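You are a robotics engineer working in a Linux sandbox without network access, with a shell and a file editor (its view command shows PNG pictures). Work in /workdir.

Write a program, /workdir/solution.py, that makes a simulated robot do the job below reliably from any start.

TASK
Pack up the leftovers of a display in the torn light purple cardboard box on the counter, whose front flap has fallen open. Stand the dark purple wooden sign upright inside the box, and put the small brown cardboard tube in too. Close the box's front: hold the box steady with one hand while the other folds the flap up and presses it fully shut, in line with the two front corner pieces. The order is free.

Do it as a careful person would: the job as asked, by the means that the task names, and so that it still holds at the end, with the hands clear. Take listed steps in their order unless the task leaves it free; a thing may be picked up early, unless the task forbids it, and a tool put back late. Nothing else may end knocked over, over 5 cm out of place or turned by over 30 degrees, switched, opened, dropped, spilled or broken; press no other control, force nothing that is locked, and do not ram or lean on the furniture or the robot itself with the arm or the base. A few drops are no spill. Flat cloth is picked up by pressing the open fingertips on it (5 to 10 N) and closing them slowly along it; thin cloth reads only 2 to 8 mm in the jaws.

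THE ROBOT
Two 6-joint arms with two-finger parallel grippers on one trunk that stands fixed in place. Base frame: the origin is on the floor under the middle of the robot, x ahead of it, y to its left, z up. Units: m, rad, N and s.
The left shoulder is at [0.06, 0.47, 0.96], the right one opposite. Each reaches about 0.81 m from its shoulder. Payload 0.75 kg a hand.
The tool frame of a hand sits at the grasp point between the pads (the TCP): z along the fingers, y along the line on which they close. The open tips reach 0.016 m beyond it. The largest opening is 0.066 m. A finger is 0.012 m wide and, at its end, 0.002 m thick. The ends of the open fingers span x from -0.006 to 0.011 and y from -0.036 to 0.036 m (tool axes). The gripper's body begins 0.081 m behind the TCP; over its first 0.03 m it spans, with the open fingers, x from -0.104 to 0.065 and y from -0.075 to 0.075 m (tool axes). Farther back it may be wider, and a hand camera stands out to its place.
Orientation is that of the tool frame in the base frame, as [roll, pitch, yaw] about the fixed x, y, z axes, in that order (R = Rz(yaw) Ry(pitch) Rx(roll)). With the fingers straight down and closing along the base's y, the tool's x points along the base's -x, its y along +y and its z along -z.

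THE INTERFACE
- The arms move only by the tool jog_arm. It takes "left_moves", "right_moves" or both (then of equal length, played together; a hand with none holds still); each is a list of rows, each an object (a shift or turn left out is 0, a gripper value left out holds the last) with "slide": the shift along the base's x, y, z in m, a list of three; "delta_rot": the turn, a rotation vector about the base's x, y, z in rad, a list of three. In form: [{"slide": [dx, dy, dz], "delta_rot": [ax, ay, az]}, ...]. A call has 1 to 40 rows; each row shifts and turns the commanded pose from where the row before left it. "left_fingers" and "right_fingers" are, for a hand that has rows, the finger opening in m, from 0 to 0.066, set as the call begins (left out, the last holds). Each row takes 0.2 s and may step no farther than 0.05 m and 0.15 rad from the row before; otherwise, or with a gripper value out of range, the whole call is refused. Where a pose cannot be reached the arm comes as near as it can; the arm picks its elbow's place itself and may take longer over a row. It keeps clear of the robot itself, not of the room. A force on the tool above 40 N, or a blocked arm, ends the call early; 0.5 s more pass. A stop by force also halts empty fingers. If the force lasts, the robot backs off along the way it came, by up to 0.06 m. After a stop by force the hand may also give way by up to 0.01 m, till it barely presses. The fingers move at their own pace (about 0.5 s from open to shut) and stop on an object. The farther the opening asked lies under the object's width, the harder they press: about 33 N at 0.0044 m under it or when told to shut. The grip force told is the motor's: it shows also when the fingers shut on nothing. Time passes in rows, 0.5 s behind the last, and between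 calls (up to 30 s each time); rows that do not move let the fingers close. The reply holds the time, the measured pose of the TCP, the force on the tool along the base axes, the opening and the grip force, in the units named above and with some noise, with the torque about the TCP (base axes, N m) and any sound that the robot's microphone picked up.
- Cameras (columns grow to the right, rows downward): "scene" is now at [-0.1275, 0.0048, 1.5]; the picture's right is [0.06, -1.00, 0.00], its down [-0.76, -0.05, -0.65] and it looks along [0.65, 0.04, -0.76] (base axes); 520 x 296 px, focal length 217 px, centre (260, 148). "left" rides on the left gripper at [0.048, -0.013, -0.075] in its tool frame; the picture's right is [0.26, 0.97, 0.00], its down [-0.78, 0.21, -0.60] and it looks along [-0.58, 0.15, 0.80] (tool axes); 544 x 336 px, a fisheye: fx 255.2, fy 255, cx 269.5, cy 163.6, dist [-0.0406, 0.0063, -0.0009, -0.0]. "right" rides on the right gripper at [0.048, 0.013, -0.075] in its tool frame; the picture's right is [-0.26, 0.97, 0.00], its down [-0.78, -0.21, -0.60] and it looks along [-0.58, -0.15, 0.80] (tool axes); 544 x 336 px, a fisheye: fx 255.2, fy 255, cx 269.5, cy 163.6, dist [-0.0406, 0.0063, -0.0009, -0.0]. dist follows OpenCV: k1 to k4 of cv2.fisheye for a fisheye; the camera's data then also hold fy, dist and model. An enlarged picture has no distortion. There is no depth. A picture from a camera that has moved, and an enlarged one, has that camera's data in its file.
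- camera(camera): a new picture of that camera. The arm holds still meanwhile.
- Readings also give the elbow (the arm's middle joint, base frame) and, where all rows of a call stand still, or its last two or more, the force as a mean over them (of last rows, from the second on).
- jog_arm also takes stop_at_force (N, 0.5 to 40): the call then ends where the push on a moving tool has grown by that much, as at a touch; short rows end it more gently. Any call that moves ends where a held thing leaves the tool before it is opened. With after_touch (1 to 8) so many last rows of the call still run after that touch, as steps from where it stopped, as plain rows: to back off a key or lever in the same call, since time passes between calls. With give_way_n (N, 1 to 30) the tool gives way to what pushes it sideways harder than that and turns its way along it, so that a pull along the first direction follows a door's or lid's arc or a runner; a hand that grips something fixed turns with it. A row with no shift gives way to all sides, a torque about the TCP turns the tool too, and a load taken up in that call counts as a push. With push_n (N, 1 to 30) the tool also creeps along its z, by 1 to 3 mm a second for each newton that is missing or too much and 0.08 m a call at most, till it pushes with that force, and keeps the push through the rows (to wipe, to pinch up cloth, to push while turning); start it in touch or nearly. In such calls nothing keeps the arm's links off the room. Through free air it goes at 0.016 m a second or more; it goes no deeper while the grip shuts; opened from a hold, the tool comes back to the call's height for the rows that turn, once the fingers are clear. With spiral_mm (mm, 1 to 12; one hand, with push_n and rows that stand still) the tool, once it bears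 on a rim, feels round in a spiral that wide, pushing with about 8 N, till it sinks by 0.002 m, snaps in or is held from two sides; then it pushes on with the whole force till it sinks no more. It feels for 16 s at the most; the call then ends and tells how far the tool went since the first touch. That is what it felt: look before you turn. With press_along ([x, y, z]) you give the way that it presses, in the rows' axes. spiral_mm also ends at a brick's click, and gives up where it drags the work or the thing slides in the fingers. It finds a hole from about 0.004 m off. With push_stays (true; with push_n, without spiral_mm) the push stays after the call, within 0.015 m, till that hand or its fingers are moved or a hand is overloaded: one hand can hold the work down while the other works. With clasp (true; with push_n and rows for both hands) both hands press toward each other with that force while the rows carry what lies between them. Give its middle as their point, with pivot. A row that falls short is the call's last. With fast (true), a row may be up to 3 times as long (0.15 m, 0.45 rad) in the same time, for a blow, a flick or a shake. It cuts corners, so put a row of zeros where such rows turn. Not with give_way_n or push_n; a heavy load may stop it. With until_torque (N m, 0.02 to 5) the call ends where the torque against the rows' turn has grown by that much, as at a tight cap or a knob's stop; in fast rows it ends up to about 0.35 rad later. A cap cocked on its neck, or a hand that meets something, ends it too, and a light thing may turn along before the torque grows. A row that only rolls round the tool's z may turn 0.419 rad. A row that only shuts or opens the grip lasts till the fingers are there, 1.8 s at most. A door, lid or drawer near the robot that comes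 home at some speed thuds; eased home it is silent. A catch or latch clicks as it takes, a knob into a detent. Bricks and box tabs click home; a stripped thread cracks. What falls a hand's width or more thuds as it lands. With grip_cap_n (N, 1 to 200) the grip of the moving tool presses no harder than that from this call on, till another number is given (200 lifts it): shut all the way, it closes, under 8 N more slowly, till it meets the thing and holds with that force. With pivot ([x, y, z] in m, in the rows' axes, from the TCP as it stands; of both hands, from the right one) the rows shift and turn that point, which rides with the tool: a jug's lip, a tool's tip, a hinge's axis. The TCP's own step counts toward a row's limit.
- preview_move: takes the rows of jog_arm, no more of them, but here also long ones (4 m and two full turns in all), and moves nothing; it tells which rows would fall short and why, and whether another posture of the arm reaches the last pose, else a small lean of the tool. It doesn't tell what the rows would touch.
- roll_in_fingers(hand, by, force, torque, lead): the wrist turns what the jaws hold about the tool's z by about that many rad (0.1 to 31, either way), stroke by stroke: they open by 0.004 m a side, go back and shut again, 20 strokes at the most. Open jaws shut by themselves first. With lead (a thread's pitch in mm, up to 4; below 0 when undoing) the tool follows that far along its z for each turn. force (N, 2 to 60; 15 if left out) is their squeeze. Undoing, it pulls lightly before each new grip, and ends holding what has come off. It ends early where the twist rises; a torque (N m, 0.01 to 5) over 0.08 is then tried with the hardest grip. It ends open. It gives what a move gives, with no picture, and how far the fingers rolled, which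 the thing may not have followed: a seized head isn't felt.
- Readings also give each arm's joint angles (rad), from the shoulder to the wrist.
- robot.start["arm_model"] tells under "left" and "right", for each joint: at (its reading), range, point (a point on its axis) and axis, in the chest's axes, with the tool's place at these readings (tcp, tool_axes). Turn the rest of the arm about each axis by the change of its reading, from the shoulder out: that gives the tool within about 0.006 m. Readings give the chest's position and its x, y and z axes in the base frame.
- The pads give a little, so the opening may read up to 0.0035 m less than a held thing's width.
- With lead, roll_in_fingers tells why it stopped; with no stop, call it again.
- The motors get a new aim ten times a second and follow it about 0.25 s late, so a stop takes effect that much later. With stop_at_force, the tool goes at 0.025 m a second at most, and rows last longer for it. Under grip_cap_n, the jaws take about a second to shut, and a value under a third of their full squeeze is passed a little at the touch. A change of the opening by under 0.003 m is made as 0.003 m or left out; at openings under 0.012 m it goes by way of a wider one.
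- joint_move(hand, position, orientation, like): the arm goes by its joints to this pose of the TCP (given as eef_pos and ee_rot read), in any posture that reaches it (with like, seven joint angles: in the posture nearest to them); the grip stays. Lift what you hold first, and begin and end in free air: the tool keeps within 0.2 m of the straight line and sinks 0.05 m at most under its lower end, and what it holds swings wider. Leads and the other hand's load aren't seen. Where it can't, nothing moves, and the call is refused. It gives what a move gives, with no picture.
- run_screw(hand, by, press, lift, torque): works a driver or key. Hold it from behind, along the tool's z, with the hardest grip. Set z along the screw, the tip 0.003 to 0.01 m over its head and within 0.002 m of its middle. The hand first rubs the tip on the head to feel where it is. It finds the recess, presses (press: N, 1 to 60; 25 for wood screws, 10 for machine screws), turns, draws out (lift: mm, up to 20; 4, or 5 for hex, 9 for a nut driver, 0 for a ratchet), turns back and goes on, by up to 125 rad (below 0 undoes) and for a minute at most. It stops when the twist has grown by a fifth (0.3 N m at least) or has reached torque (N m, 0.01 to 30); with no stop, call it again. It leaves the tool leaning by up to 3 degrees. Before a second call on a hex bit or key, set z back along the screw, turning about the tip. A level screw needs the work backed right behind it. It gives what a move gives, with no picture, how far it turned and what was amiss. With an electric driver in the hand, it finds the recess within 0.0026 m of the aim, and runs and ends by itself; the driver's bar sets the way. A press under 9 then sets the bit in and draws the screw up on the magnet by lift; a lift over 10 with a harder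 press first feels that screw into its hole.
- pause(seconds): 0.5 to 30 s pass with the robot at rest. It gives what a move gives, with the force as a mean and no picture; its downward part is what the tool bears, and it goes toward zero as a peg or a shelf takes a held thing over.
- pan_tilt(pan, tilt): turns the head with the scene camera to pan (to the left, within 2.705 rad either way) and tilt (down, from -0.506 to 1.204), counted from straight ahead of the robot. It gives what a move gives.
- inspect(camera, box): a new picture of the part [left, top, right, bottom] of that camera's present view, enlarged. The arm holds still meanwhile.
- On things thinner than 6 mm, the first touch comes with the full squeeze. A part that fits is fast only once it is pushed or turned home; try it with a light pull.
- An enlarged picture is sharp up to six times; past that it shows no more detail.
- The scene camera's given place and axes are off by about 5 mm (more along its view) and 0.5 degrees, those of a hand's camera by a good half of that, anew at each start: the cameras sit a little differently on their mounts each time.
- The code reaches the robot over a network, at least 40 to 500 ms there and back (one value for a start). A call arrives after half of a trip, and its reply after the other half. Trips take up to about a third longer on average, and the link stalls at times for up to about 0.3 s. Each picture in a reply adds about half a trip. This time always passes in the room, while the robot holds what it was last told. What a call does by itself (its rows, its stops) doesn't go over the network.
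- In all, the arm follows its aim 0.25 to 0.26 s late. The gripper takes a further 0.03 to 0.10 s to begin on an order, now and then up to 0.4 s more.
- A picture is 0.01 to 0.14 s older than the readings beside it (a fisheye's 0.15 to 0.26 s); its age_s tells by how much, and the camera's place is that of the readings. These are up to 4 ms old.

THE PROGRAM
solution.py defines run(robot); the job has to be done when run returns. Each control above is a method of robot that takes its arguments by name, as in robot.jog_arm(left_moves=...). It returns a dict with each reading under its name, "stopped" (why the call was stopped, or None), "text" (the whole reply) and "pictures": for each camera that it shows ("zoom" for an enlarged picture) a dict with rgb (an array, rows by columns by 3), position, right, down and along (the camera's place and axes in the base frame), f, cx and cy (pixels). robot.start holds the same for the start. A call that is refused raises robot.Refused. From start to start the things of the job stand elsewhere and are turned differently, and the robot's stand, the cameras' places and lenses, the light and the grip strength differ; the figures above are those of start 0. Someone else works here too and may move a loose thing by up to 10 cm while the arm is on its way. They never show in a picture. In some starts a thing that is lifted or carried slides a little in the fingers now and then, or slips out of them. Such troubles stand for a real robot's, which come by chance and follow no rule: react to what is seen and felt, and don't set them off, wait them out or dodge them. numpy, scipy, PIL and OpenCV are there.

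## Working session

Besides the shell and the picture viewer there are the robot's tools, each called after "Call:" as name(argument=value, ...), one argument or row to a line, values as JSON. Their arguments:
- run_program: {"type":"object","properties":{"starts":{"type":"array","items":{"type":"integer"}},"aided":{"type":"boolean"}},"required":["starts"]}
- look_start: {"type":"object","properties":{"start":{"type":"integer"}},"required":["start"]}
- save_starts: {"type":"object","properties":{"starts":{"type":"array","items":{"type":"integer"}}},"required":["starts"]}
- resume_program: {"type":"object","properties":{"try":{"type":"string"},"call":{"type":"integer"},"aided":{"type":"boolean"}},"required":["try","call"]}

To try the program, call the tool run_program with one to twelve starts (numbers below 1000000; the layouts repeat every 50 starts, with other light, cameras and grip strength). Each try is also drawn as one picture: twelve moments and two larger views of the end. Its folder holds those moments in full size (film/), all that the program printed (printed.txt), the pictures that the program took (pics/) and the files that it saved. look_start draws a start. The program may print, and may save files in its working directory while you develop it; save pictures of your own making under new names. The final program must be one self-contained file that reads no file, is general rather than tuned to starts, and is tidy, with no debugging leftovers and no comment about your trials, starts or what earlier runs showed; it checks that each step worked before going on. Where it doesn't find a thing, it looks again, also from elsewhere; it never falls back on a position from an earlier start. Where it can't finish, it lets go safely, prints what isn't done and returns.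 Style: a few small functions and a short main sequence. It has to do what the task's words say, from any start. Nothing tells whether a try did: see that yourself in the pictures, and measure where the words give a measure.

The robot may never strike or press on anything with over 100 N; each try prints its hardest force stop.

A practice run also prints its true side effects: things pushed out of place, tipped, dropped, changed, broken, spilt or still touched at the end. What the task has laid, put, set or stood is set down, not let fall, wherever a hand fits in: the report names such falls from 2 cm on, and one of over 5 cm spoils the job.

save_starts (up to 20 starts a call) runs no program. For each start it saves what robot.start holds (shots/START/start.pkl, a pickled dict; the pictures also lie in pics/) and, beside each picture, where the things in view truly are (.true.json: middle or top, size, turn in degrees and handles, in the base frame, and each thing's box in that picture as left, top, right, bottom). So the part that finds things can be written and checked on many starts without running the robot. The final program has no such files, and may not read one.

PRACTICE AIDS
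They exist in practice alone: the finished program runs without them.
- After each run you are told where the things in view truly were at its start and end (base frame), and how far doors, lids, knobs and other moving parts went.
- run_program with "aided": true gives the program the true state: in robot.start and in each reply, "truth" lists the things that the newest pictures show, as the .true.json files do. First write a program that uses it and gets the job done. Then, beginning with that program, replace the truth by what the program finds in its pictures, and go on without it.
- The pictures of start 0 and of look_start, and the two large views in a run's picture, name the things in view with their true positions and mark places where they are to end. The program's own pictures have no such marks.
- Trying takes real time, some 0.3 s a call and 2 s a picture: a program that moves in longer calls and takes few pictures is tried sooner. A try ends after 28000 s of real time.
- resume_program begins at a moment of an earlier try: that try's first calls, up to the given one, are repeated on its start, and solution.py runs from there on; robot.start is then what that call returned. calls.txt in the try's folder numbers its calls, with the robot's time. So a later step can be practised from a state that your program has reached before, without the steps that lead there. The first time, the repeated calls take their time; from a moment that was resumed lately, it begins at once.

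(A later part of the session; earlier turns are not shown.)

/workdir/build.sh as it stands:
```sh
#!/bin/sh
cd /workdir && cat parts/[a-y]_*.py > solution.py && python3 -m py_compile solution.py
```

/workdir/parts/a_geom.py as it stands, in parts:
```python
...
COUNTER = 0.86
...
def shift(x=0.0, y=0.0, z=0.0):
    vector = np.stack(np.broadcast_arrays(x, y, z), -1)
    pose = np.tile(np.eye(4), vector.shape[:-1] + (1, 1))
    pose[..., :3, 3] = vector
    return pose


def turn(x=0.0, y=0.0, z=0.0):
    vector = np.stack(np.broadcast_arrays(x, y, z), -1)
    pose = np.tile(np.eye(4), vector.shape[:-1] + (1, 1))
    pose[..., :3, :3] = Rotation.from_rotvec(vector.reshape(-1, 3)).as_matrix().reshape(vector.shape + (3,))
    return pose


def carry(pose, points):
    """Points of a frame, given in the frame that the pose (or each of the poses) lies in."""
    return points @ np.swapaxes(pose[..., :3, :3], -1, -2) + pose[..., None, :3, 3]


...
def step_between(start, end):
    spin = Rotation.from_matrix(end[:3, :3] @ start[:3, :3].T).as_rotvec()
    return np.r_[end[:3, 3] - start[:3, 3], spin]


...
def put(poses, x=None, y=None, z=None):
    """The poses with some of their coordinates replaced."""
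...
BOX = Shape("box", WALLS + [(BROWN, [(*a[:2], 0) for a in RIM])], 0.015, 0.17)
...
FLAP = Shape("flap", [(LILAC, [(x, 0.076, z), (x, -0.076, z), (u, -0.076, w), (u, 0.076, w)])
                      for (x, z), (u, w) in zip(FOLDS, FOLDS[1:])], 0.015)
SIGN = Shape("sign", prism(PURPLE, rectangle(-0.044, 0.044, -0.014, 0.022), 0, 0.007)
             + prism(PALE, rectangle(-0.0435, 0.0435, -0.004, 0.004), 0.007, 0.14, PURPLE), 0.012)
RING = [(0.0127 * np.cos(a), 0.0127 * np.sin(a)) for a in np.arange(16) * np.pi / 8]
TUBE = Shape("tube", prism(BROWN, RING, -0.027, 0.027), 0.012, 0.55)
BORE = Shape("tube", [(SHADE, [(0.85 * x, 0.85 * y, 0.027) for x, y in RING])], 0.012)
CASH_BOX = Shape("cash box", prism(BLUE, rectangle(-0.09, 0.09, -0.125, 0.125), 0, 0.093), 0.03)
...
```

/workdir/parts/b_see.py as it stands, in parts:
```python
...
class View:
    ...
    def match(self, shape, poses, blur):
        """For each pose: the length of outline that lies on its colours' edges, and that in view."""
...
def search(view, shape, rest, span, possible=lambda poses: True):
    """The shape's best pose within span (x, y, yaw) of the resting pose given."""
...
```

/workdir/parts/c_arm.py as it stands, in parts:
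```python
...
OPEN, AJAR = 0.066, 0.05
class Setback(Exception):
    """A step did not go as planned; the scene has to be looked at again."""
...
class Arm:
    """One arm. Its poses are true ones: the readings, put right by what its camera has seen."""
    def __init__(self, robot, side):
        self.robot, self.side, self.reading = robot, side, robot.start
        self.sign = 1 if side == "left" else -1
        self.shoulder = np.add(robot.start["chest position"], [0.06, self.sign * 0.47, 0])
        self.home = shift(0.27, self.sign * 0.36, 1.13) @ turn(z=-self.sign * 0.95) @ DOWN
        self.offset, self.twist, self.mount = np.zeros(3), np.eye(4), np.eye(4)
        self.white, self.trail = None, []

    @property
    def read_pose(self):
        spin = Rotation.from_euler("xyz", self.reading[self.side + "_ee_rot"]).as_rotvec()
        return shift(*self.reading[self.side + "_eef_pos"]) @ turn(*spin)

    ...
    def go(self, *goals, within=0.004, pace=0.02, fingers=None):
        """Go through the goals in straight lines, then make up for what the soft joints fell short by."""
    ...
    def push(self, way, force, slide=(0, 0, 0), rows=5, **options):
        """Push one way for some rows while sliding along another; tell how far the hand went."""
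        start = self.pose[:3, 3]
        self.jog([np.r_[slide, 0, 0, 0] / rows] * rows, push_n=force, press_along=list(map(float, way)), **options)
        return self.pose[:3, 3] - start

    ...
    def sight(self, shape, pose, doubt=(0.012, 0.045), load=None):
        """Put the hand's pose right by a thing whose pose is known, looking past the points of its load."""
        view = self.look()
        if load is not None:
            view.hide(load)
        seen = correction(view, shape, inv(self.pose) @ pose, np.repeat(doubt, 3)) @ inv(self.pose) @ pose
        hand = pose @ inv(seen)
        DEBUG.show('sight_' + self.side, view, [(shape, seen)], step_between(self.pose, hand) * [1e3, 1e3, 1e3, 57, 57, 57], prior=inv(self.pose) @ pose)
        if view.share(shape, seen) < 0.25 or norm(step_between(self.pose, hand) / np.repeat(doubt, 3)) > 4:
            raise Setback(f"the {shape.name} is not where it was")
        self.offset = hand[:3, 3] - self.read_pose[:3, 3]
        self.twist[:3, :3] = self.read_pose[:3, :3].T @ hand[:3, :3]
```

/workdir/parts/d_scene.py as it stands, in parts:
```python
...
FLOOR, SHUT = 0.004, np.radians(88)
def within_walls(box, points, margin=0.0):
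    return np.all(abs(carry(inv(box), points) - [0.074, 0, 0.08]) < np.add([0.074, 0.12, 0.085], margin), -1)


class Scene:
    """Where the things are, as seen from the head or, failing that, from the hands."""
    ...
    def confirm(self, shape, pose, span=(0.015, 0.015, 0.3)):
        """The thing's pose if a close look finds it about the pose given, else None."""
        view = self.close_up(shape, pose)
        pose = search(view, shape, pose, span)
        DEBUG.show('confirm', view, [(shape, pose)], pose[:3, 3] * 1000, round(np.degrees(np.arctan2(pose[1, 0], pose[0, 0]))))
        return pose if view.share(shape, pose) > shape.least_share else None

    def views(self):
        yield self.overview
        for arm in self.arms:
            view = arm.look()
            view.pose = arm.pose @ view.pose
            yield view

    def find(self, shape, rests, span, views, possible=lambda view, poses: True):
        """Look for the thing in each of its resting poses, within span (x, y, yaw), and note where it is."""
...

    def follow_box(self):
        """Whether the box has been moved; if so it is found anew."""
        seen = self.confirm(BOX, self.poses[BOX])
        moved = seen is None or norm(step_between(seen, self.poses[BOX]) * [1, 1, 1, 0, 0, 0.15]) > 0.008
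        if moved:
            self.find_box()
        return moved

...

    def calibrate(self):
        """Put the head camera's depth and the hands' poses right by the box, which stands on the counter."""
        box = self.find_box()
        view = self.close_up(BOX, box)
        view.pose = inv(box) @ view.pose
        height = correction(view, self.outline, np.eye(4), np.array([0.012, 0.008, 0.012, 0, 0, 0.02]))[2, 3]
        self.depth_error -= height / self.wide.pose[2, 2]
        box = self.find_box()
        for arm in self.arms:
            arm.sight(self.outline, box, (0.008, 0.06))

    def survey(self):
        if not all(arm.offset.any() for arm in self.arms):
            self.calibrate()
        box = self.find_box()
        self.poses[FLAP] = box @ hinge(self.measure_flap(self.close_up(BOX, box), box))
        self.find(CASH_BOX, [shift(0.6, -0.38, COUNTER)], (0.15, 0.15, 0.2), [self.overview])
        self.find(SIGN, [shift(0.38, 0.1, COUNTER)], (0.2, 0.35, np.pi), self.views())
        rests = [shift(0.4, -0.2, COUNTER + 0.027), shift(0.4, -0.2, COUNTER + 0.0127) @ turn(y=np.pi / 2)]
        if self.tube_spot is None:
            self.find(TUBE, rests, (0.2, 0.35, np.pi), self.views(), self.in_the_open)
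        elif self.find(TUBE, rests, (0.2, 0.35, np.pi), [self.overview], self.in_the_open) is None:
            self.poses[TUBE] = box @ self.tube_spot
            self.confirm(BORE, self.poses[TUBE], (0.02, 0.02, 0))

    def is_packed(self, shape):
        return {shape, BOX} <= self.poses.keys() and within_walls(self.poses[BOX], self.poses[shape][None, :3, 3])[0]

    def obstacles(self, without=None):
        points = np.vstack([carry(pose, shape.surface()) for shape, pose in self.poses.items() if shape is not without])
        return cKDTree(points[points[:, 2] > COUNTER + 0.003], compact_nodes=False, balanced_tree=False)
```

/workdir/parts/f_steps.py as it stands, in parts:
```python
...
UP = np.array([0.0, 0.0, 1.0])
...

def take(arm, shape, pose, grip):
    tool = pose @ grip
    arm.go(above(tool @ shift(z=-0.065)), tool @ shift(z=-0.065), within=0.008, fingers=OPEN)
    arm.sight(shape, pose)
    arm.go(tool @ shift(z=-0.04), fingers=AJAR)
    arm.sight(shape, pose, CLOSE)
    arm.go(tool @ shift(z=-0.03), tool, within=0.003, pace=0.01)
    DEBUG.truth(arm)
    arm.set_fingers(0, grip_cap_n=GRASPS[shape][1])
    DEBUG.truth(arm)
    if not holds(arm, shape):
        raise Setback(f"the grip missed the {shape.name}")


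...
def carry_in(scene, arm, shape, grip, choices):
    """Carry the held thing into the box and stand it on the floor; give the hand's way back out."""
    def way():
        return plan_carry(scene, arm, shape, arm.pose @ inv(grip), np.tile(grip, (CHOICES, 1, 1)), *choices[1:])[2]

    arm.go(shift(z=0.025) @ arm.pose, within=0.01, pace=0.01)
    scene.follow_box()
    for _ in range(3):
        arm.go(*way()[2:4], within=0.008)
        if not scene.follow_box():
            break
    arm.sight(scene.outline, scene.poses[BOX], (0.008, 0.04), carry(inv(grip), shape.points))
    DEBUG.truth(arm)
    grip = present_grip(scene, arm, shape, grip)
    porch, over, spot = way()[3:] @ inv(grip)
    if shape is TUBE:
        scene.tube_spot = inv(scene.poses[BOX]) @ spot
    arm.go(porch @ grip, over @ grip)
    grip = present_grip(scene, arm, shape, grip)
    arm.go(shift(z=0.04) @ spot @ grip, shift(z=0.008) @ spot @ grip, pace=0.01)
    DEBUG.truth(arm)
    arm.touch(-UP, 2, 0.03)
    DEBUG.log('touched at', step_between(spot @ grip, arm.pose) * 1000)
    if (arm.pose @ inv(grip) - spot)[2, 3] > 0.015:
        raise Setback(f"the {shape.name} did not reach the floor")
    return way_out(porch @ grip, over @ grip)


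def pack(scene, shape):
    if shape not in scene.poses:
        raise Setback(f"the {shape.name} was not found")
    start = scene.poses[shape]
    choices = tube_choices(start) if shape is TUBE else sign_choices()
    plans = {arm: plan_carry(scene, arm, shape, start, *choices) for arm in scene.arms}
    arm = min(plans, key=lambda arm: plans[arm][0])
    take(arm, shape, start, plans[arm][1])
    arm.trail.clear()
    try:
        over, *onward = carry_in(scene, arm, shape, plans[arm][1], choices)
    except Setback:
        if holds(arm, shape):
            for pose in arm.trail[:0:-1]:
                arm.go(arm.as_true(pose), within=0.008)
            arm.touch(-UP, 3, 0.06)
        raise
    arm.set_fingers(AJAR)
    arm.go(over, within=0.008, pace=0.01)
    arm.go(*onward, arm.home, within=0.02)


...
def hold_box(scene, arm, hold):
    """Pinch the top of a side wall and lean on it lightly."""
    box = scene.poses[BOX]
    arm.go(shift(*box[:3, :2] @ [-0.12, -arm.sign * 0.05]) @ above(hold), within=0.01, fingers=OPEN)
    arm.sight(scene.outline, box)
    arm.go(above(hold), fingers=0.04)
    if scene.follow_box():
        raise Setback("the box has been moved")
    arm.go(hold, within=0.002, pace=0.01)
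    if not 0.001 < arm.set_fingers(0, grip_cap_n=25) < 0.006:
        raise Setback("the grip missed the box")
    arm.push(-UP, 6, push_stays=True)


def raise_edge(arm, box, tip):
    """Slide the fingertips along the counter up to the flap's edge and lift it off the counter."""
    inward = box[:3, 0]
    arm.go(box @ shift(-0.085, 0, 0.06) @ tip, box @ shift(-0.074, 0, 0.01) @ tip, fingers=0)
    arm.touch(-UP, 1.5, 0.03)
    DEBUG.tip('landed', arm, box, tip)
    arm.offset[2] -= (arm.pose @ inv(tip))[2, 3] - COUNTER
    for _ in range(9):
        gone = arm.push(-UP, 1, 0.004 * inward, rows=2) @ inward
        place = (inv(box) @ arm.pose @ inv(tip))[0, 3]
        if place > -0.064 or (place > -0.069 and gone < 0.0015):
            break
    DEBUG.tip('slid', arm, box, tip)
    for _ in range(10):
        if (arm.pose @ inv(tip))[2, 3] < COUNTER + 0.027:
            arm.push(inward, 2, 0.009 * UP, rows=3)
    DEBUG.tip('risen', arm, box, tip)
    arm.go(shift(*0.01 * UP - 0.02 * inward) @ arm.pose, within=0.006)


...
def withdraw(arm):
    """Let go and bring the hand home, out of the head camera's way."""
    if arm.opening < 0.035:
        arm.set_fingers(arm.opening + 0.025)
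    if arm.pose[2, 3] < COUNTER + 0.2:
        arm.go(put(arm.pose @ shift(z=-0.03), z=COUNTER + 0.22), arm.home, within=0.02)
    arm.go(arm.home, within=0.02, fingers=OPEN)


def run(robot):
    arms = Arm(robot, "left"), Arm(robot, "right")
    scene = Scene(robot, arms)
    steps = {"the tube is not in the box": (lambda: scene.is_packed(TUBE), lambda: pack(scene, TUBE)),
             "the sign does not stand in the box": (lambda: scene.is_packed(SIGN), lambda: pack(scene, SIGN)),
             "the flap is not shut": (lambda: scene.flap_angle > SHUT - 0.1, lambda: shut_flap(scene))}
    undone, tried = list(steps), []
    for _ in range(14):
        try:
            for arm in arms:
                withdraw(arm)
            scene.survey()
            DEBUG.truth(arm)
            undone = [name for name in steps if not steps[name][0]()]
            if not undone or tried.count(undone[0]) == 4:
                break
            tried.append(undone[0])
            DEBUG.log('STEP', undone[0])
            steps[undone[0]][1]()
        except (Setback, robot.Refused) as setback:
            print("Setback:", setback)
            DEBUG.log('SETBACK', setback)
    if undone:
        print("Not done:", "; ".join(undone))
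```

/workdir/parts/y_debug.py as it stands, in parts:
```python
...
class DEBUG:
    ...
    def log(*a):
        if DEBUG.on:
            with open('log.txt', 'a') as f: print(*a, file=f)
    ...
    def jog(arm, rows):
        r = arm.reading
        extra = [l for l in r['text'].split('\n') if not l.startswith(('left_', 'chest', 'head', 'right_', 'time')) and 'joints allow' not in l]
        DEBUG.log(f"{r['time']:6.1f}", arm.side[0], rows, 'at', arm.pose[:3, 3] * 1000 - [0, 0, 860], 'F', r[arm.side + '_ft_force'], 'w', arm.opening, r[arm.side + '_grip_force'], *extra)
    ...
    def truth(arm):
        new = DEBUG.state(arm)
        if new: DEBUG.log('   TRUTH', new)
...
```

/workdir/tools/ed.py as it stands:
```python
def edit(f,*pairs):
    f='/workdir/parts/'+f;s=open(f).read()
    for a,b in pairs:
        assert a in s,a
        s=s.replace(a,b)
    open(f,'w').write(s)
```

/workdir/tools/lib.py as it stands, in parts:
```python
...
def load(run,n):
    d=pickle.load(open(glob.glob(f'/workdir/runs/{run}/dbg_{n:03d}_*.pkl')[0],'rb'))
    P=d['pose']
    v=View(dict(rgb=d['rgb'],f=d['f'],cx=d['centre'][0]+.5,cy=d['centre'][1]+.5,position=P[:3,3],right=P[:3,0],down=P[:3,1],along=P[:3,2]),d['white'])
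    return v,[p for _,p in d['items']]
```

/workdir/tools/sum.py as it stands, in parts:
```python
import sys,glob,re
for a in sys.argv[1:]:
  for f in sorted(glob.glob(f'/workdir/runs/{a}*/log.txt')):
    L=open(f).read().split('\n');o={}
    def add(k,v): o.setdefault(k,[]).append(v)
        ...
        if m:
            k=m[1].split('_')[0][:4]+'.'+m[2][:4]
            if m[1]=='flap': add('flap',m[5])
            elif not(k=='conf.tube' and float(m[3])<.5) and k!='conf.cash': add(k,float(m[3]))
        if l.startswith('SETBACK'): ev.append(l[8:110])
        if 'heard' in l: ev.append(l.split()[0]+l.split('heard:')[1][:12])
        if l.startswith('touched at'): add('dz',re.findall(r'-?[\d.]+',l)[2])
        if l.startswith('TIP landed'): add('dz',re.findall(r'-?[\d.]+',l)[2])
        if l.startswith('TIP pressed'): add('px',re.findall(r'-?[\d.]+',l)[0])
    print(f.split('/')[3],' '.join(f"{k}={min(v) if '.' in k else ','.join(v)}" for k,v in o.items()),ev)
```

```bash
cd /workdir && python3 - <<'E'
import sys; sys.path.insert(0,'tools')
from ed import edit
s=open('parts/f_steps.py').read()
i=s.index('def run(robot):')
s=s[:i]+'''def attempt(robot, action, *arguments):
    """Whether the action went through without a setback."""
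    try:
        action(*arguments)
    except (Setback, robot.Refused) as setback:
        print("Setback:", setback)
        DEBUG.log('SETBACK', setback)
        return False
    return True


def take_stock(robot, scene):
    """Bring both hands clear and see where everything is."""
    for _ in range(3):
        clear = [attempt(robot, withdraw, arm) for arm in scene.arms]
        if all(clear) and attempt(robot, scene.survey):
            DEBUG.truth(scene.arms[0])
            return
    scene.poses.clear()


def see_through(robot, scene, shape, step, *arguments):
    """Do the step till a fresh look shows the thing in its place; tell whether it is."""
    for _ in range(4):
        if scene.in_place(shape):
            return True
        DEBUG.step(scene, shape)
        if shape in scene.poses:
            attempt(robot, step, scene, *arguments)
        take_stock(robot, scene)
    return scene.in_place(shape)


def run(robot):
    scene = Scene(robot, (Arm(robot, "left"), Arm(robot, "right")))
    take_stock(robot, scene)
    see_through(robot, scene, TUBE, pack, TUBE)
    if see_through(robot, scene, SIGN, pack, SIGN):
        see_through(robot, scene, FLAP, shut_flap)
    for shape, state in (TUBE, "in the box"), (SIGN, "standing in the box"), (FLAP, "shut"):
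        if not scene.in_place(shape):
            print(f"Not done: the {shape.name} is not seen {state}")
'''
open('parts/f_steps.py','w').write(s)
edit('f_steps.py',
('''    if shape not in scene.poses:
        raise Setback(f"the {shape.name} was not found")
''',''),
('''    if shape is TUBE:
        scene.tube_spot = inv(scene.poses[BOX]) @ spot
''',''),
('''    scene.follow_box()
    for _ in range(3):
        arm.go(*way()[2:4], within=0.008)
''','''    scene.follow_box()
    DEBUG.trouble('lifted', scene, arm, shape)
    for _ in range(3):
        arm.go(*way()[2:4], within=0.008)
'''),
('''    arm.go(porch @ grip, over @ grip)
''','''    DEBUG.trouble('porch', scene, arm, shape)
    arm.go(porch @ grip, over @ grip)
    DEBUG.trouble('over', scene, arm, shape)
'''),
('arm.push(-UP, 6, push_stays=True)','arm.push(-UP, 9, push_stays=True)'))
s=open('parts/d_scene.py').read()
i=s.index("        rests = [shift(0.4, -0.2");j=s.index("    def obstacles")
s=s[:i]+'''        if self.tube_spot is None:
            self.find_tube(box)

    def in_place(self, shape):
        """Whether the flap is shut, or the sign or the tube inside the box."""
        if shape not in self.poses:
            return False
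        if shape is FLAP:
            return self.flap_angle > SHUT - 0.1
        return within_walls(self.poses[BOX], self.poses[shape][None, :3, 3])[0]

'''+s[j:]
s=s.replace('''    def calibrate(self):''','''    def find_tube(self, box):
        """The tube stands or lies on the counter, or else shows in the brown box by its dark bore."""
        rests = [shift(0.4, -0.2, COUNTER + 0.027), shift(0.4, -0.2, COUNTER + 0.0127) @ turn(y=np.pi / 2)]
        packed = self.confirm(BORE, box @ shift(0.09, -0.03, FLOOR + 0.027), (0.035, 0.05, 0))
        if packed is None:
            self.find(TUBE, rests, (0.2, 0.35, np.pi), self.views(), self.in_the_open)
        else:
            self.poses[TUBE], self.tube_spot = packed, inv(box) @ packed

    def calibrate(self):''')
open('parts/d_scene.py','w').write(s)
edit('a_geom.py',('for x, y in RING])], 0.012)','for x, y in RING])], 0.012, 0.55)'))
open('parts/y_debug.py','a').write('''    import os, re, json
    try: todo = json.load(open('/workdir/tools/troubles.json')).get(re.findall(r'start(\\d+)', os.getcwd())[-1], [])
    except Exception as e: todo = []; open('cwd.txt', 'w').write(os.getcwd() + repr(e))
    @staticmethod
    def step(scene, shape):
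        DEBUG.log('STEP', shape.name)
        DEBUG.trouble('begin', scene, None, shape)
    @staticmethod
    def trouble(where, scene, arm, shape):
        if not DEBUG.todo or DEBUG.todo[0][:2] != [shape.name, where]: return
        what, *a = DEBUG.todo.pop(0)[2:]
        DEBUG.log('TROUBLE', what, a)
        if what == 'drop':
            arm.jog([[0.0, 0.012, 0, 0, 0, 0]] * 2, arm.opening + 0.012)
            arm.jog([[0.0, 0, 0.01, 0, 0, 0]] * 4)
            raise Setback('test drop')
        if what == 'fail': raise Setback('test setback')
        for s in {'thing': [shape], 'box': [BOX, FLAP] + [TUBE] * (scene.tube_spot is not None)}[what]:
            scene.poses[s] = shift(*a) @ scene.poses[s]
''')
import json
json.dump({'11':[['tube','begin','thing',0.02,-0.02],['tube','lifted','drop'],['sign','begin','thing',0.03,0.05],['sign','over','fail'],['flap','begin','box',0.02,-0.03]],
 '12':[['tube','porch','drop'],['sign','begin','thing',-0.015,0.01],['sign','lifted','box',0.03,-0.05],['flap','begin','box',-0.05,0.06]]},open('tools/troubles.json','w'))
E
./build.sh && python3 -c "import solution"; rm -f cwd.txt
```

```text
(no output)
```

Call:
run_program(
  starts=[11,12],
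  aided=true,
)

```text
start 11: the program ran to its end; ended at 396 s after 260 calls; force stops 0; side effects: none; picture: runs/020_start11/film.png
truly, at the start (base frame, m): desk sign middle [0.281, 0.258, 0.93], turned -14.0 degrees; torn display box top [0.431, 0.0, 0.864], turned -90.0 degrees; spent label core middle [0.339, -0.274, 0.887], turned 66.0 degrees; torn display box middle [0.429, 0.0, 0.945], turned -90.0 degrees; torn box flap middle [0.325, -0.008, 0.869], turned to 0.3 degrees (shut 88.0, open 0.0); price checker switch middle [0.506, 0.488, 0.899], turned to 12.0 degrees (shut -12.0, open 12.0); cash box key middle [0.522, -0.33, 0.946], turned to 0.0 degrees (shut 0.0, open 90.0); void key middle [0.506, 0.41, 0.898], slid to -0.0 (shut 0.0, open 0.003); clear key middle [0.506, 0.35, 0.898], slid to -0.0 (shut 0.0, open 0.003); cash box lid middle [0.587, -0.33, 0.95], turned to -0.0 degrees (shut 0.0, open 105.0); mint swirl lid middle [0.55, 0.615, 0.883], turned -90.0 degrees; mint lip balm tester middle [0.55, 0.615, 0.866], turned -90.0 degrees; cash box middle [0.59, -0.33, 0.897], turned -90.0 degrees; lemon swirl lid middle [0.55, 0.69, 0.883], turned -90.0 degrees; lemon lip balm tester middle [0.55, 0.69, 0.866], turned -90.0 degrees
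truly, at the end (base frame, m): desk sign middle [0.459, 0.041, 0.934], turned -76.0 degrees; torn display box top [0.436, 0.004, 0.864], turned -88.0 degrees; spent label core middle [0.479, -0.038, 0.892], turned 71.0 degrees; torn display box middle [0.435, 0.005, 0.945], turned -88.0 degrees; torn box flap middle [0.366, -0.004, 0.894], turned to 88.0 degrees (shut 88.0, open 0.0); clear key middle [0.506, 0.35, 0.898], slid to -0.0 (shut 0.0, open 0.003); void key middle [0.506, 0.41, 0.898], slid to -0.0 (shut 0.0, open 0.003); price checker switch middle [0.506, 0.488, 0.899], turned to 12.0 degrees (shut -12.0, open 12.0); cash box lid middle [0.587, -0.33, 0.95], turned to -0.0 degrees (shut 0.0, open 105.0); cash box middle [0.59, -0.33, 0.897], turned -90.0 degrees
truly, parts that move: torn box flap turns from 88 (shut) to 0 (open) degrees: 0.3 at the start, -0 to 88 on the way, 88 at the end; price checker switch turns from -12 (shut) to 12 (open) degrees: 12 at the start, 12 to 12 on the way, 12 at the end; cash box key turns from 0 (shut) to 90 (open) degrees: 0 at the start, 0 to 0 on the way, 0 at the end; void key slides from 0 (shut) to 3 (open) mm: -0 at the start, -0 to -0 on the way, -0 at the end; clear key slides from 0 (shut) to 3 (open) mm: -0 at the start, -0 to -0 on the way, -0 at the end; cash box lid turns from 0 (shut) to 105 (open) degrees: -0 at the start, -0 to -0 on the way, -0 at the end; top supply chest drawer slides from 0 (shut) to 615 (open) mm: 0 at the start, 0 to 0 on the way, 0 at the end; second supply chest drawer slides from 0 (shut) to 615 (open) mm: 0 at the start, 0 to 0 on the way, 0 at the end
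Setback: test drop
Setback: the sign is not where it was
Setback: test setback
Setback: the box has been moved

start 12: the program ran to its end; ended at 352 s after 215 calls; force stops 0; side effects: none; picture: runs/020_start12/film.png
truly, at the start (base frame, m): desk sign middle [0.254, 0.13, 0.93], turned 62.0 degrees; torn display box top [0.43, -0.075, 0.864], turned -96.0 degrees; spent label core middle [0.285, -0.279, 0.887], turned -71.0 degrees; torn display box middle [0.428, -0.075, 0.945], turned -96.0 degrees; torn box flap middle [0.323, -0.072, 0.869], turned to 0.3 degrees (shut 88.0, open 0.0); cash box key middle [0.522, -0.38, 0.946], turned to 0.0 degrees (shut 0.0, open 90.0); price checker switch middle [0.506, 0.438, 0.899], turned to 12.0 degrees (shut -12.0, open 12.0); void key middle [0.506, 0.36, 0.898], slid to -0.0 (shut 0.0, open 0.003); cash box lid middle [0.587, -0.38, 0.95], turned to -0.0 degrees (shut 0.0, open 105.0); clear key middle [0.506, 0.3, 0.898], slid to -0.0 (shut 0.0, open 0.003); mint swirl lid middle [0.55, 0.565, 0.883], turned -90.0 degrees; mint lip balm tester middle [0.55, 0.565, 0.866], turned -90.0 degrees; cash box middle [0.59, -0.38, 0.897], turned -90.0 degrees; lemon swirl lid middle [0.55, 0.64, 0.883], turned -90.0 degrees; lemon lip balm tester middle [0.55, 0.64, 0.866], turned -90.0 degrees
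truly, at the end (base frame, m): desk sign middle [0.455, -0.05, 0.934], turned 63.0 degrees; torn display box top [0.437, -0.071, 0.864], turned -97.0 degrees; spent label core middle [0.472, -0.125, 0.892], turned -149.0 degrees; torn display box middle [0.435, -0.071, 0.945], turned -97.0 degrees; torn box flap middle [0.367, -0.069, 0.893], turned to 88.0 degrees (shut 88.0, open 0.0); void key middle [0.506, 0.36, 0.898], slid to -0.0 (shut 0.0, open 0.003); price checker switch middle [0.506, 0.438, 0.899], turned to 12.0 degrees (shut -12.0, open 12.0); clear key middle [0.506, 0.3, 0.898], slid to -0.0 (shut 0.0, open 0.003); cash box lid middle [0.587, -0.38, 0.95], turned to -0.0 degrees (shut 0.0, open 105.0); cash box middle [0.59, -0.38, 0.897], turned -90.0 degrees; mint swirl lid middle [0.55, 0.565, 0.883], turned -90.0 degrees; mint lip balm tester middle [0.55, 0.565, 0.866], turned -90.0 degrees
truly, parts that move: torn box flap turns from 88 (shut) to 0 (open) degrees: 0.3 at the start, -0 to 88 on the way, 88 at the end; cash box key turns from 0 (shut) to 90 (open) degrees: 0 at the start, 0 to 0 on the way, 0 at the end; price checker switch turns from -12 (shut) to 12 (open) degrees: 12 at the start, 12 to 12 on the way, 12 at the end; void key slides from 0 (shut) to 3 (open) mm: -0 at the start, -0 to -0 on the way, -0 at the end; cash box lid turns from 0 (shut) to 105 (open) degrees: -0 at the start, -0 to -0 on the way, -0 at the end; clear key slides from 0 (shut) to 3 (open) mm: -0 at the start, -0 to -0 on the way, -0 at the end; top supply chest drawer slides from 0 (shut) to 615 (open) mm: 0 at the start, 0 to 0 on the way, 0 at the end; second supply chest drawer slides from 0 (shut) to 615 (open) mm: 0 at the start, 0 to 0 on the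 way, 0 at the end
Setback: test drop
Setback: the box is not where it was
```

```bash
cd /workdir && python3 tools/sum.py 020 | cut -c1-180; for s in 11 12; do grep "TROUBLE\|SETBACK\|sight_" runs/020_start$s/log.txt | grep -A2 TROUBLE | grep -v '^--' | tr -s ' ' | sed "s/[(),']//g" | cut -c1-110; grep -A40 "TROUBLE drop" runs/020_start$s/log.txt | grep "guess tube\|TRUTH" | head -3 | cut -c1-120; done
```

```text
020_start11 conf.box=0.21 sigh.box=0.25 flap=3,3,3,3,2,3,3,31,88 conf.sign=0.5 conf.tube=0.87 sigh.tube=0.92 dz=0.6,2.4,2.2 sigh.sign=0.46 held.sign=0.52 px=-0.4 ['test drop', 'the
020_start12 conf.box=0.11 sigh.box=0.43 flap=3,3,3,3,3,30,88 conf.sign=0.6 conf.tube=0.91 sigh.tube=0.74 dz=3.4,2.9,4.3 sigh.sign=0.44 held.sign=0.74 px=-0.1 ['test drop', 'the box
TROUBLE thing [0.02 -0.02]
PIC 11 sight_right [tube 0.92 0.12] [ 23.2 -23.6 1.8 -2.6 -1.4 -0.8]
PIC 12 sight_right [tube 0.93 0.16] [ 1.9 -1.1 -1.1 -0.4 -0.2 0. ]
TROUBLE drop []
SETBACK test drop
PIC 20 sight_right [tube 0.94 0.16] [-20.5 19.9 2. 0.5 0.5 0.9]
TROUBLE thing [0.03 0.05]
PIC 30 sight_left [sign 0.53 0.34] [30.5 42.5 -1.5 -1.2 -2.1 0.3]
SETBACK the sign is not where it was
TROUBLE fail []
SETBACK test setback
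PIC 45 sight_left [sign 0.46 0.74] [-4. -1.3 8.7 0.9 1.2 0.5]
TROUBLE box [0.02 -0.03]
PIC 56 sight_right [box 0.58 0.71] [ 16.3 -26.4 -9. -0.6 -0.8 -0.2]
SETBACK the box has been moved
guess tube [ 345.2 -270.   887. ] 0.83
   TRUTH {'core': ([0.339, -0.273, 0.887], 66.0, 0)}
   TRUTH {'core': ([0.338, -0.274, 0.887], 66.0, 0)}
TROUBLE drop []
SETBACK test drop
PIC 23 sight_right [tube 0.74 0.15] [-2.9 11.1 3.9 0.4 0.1 -0.3]
TROUBLE thing [-0.015 0.01]
PIC 33 sight_right [sign 0.5 0.48] [-13.7 14.5 -8.5 3. 3.7 -1.8]
PIC 34 sight_right [sign 0.44 0.42] [-0.2 1.2 0.8 -0.4 0.3 -0.1]
TROUBLE box [0.03 -0.05]
PIC 39 sight_right [box 0.46 0.19] [-4.2 -0.6 -0.4 -1.1 0.4 1.2]
TROUBLE box [-0.05 0.06]
PIC 46 sight_right [box 0.57 1.5] [-34. 48.3 4.3 -1.7 0.1 -0.1]
SETBACK the box is not where it was
guess tube [223.4 -73.7 887. ] 0.46
guess tube [237.5 -71.3 872.7] 0.89
   TRUTH {'core': ([0.24, -0.066, 0.872], -82.0, 90)}
```

```bash
cd /workdir && cat > tools/sights.py <<'E'
import sys,glob,re
import numpy as np
np.set_printoptions(precision=1,suppress=True,linewidth=200)
o={}
for a in sys.argv[1:]:
  for f in sorted(glob.glob(f'/workdir/runs/{a}*/log.txt')):
    step,n='cal',0
    for l in open(f):
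        if l.startswith('STEP'): step,n=re.search('tube|sign|flap',l)[0],0
        m=re.match(r"PIC \d+ sight_\w+ \[\('(\w+)', ([\d.]+).*\] \[(.*)\]",l)
        if m:
            v=np.array(m[3].split(),float); n+=1
            o.setdefault((step,n,m[1]),[]).append([np.linalg.norm(v[:3]),np.linalg.norm(v[3:]),float(m[2])])
for k,v in o.items():
    v=np.array(v); print(k,len(v),'mm',np.sort(v[:,0])[-4:],'deg',np.sort(v[:,1])[-3:],'share',v[:,2].min())
E
python3 tools/sights.py 018 019
```

```text
('cal', 1, 'box') 16 mm [12.  13.5 14.3 15.4] deg [4.2 4.2 4.9] share 0.56
('cal', 2, 'box') 16 mm [12.2 15.3 18.3 22.3] deg [5.8 6.3 6.9] share 0.37
('tube', 1, 'tube') 16 mm [14.7 15.1 17.6 24.3] deg [2.9 3.1 3.3] share 0.75
('tube', 2, 'tube') 16 mm [2.5 2.7 3.2 8. ] deg [0.6 0.6 0.8] share 0.79
('tube', 3, 'box') 16 mm [ 8.9  9.2 10.6 11.8] deg [5.2 6.3 7.5] share 0.4
('sign', 1, 'sign') 17 mm [13.9 14.2 15.7 15.9] deg [3.8 4.  4.7] share 0.46
('sign', 2, 'sign') 17 mm [3.3 3.4 3.5 4.3] deg [0.8 0.8 1.4] share 0.46
('sign', 3, 'box') 16 mm [ 9.3 10.4 11.  12.2] deg [3.8 4.3 4.9] share 0.36
('flap', 1, 'box') 18 mm [ 8.5  8.5 14.8 15.2] deg [3.2 3.5 4.6] share 0.44
('flap', 2, 'box') 18 mm [16.2 17.1 18.6 18.9] deg [3.5 4.6 5.5] share 0.34
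```

```bash
cd /workdir && python3 - <<'E'
import sys; sys.path.insert(0,'tools')
from ed import edit
edit('d_scene.py',
('''    def follow_box(self):
        """Whether the box has been moved; if so it is found anew."""
        seen = self.confirm(BOX, self.poses[BOX])
        moved = seen is None or norm(step_between(seen, self.poses[BOX]) * [1, 1, 1, 0, 0, 0.15]) > 0.008
''','''    def strayed(self, shape):
        """How far the thing is from where it was; not a number if it is hidden or nowhere near."""
        seen = self.confirm(shape, self.poses[shape], (0.035, 0.035, 0.3))
        DEBUG.log('strayed', shape.name, None if seen is None else round(1000 * norm(carry(seen - self.poses[shape], shape.points), axis=1).mean()))
        return np.nan if seen is None else norm(carry(seen - self.poses[shape], shape.points), axis=1).mean()

    def follow_box(self):
        """Whether the box has been moved; if so it is found anew."""
        moved = not self.strayed(BOX) < 0.008
'''),
('''            arm.sight(self.outline, box, (0.008, 0.06))
''','''            arm.sight(self.outline, box, (0.01, 0.06))
            arm.errors_at_home = arm.offset, arm.twist
'''))
edit('c_arm.py',
('''        self.offset, self.twist, self.mount = np.zeros(3), np.eye(4), np.eye(4)
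        self.white, self.trail = None, []
''','''        self.offset, self.twist = self.errors_at_home = np.zeros(3), np.eye(4)
        self.mount, self.white, self.trail = np.eye(4), None, []
'''),
('''        self.twist[:3, :3] = self.read_pose[:3, :3].T @ hand[:3, :3]
''','''        self.twist = put(inv(self.read_pose) @ hand, 0, 0, 0)
'''))
edit('f_steps.py',
('''def take(arm, shape, pose, grip):
    tool = pose @ grip
''','''def take(scene, arm, shape, grip):
    pose, tool = scene.poses[shape], scene.poses[shape] @ grip
'''),
('''    arm.sight(shape, pose)
''','''    arm.sight(shape, pose)
    if scene.strayed(shape) > 0.012:
        raise Setback(f"the {shape.name} has been moved")
'''),
('take(arm, shape, start, plans[arm][1])','take(scene, arm, shape, plans[arm][1])'),
('''    arm.offset[2] -= (arm.pose @ inv(tip))[2, 3] - COUNTER
''','''    arm.offset = arm.offset - ((arm.pose @ inv(tip))[2, 3] - COUNTER) * UP
'''),
('''    arm.go(arm.home, within=0.02, fingers=OPEN)
''','''    arm.offset, arm.twist = arm.errors_at_home
    arm.go(arm.home, within=0.02, fingers=OPEN)
'''))
open('tools/troubles.json','w').write('{}')
s=open('tools/sum.py').read()
s=s.replace("        if l.startswith('TIP pressed')","        if l.startswith('strayed'): add('st',l.split()[2][:2])\n        if l.startswith('TIP pressed')").replace("if 'heard' in l:","if 'heard' in l and 'thud' not in l:")
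s=s.replace("k=m[1].split('_')[0][:4]+'.'+m[2][:4]","k=m[1][0]+'.'+m[2][0]").replace("conf.tube","c.t").replace("conf.cash","c.c").replace("f.split('/')[3]","f.split('/')[3][9:]")
open('tools/sum.py','w').write(s)
E
./build.sh && python3 -c "import solution"; rm -f cwd.txt
```

```text
(no output)
```

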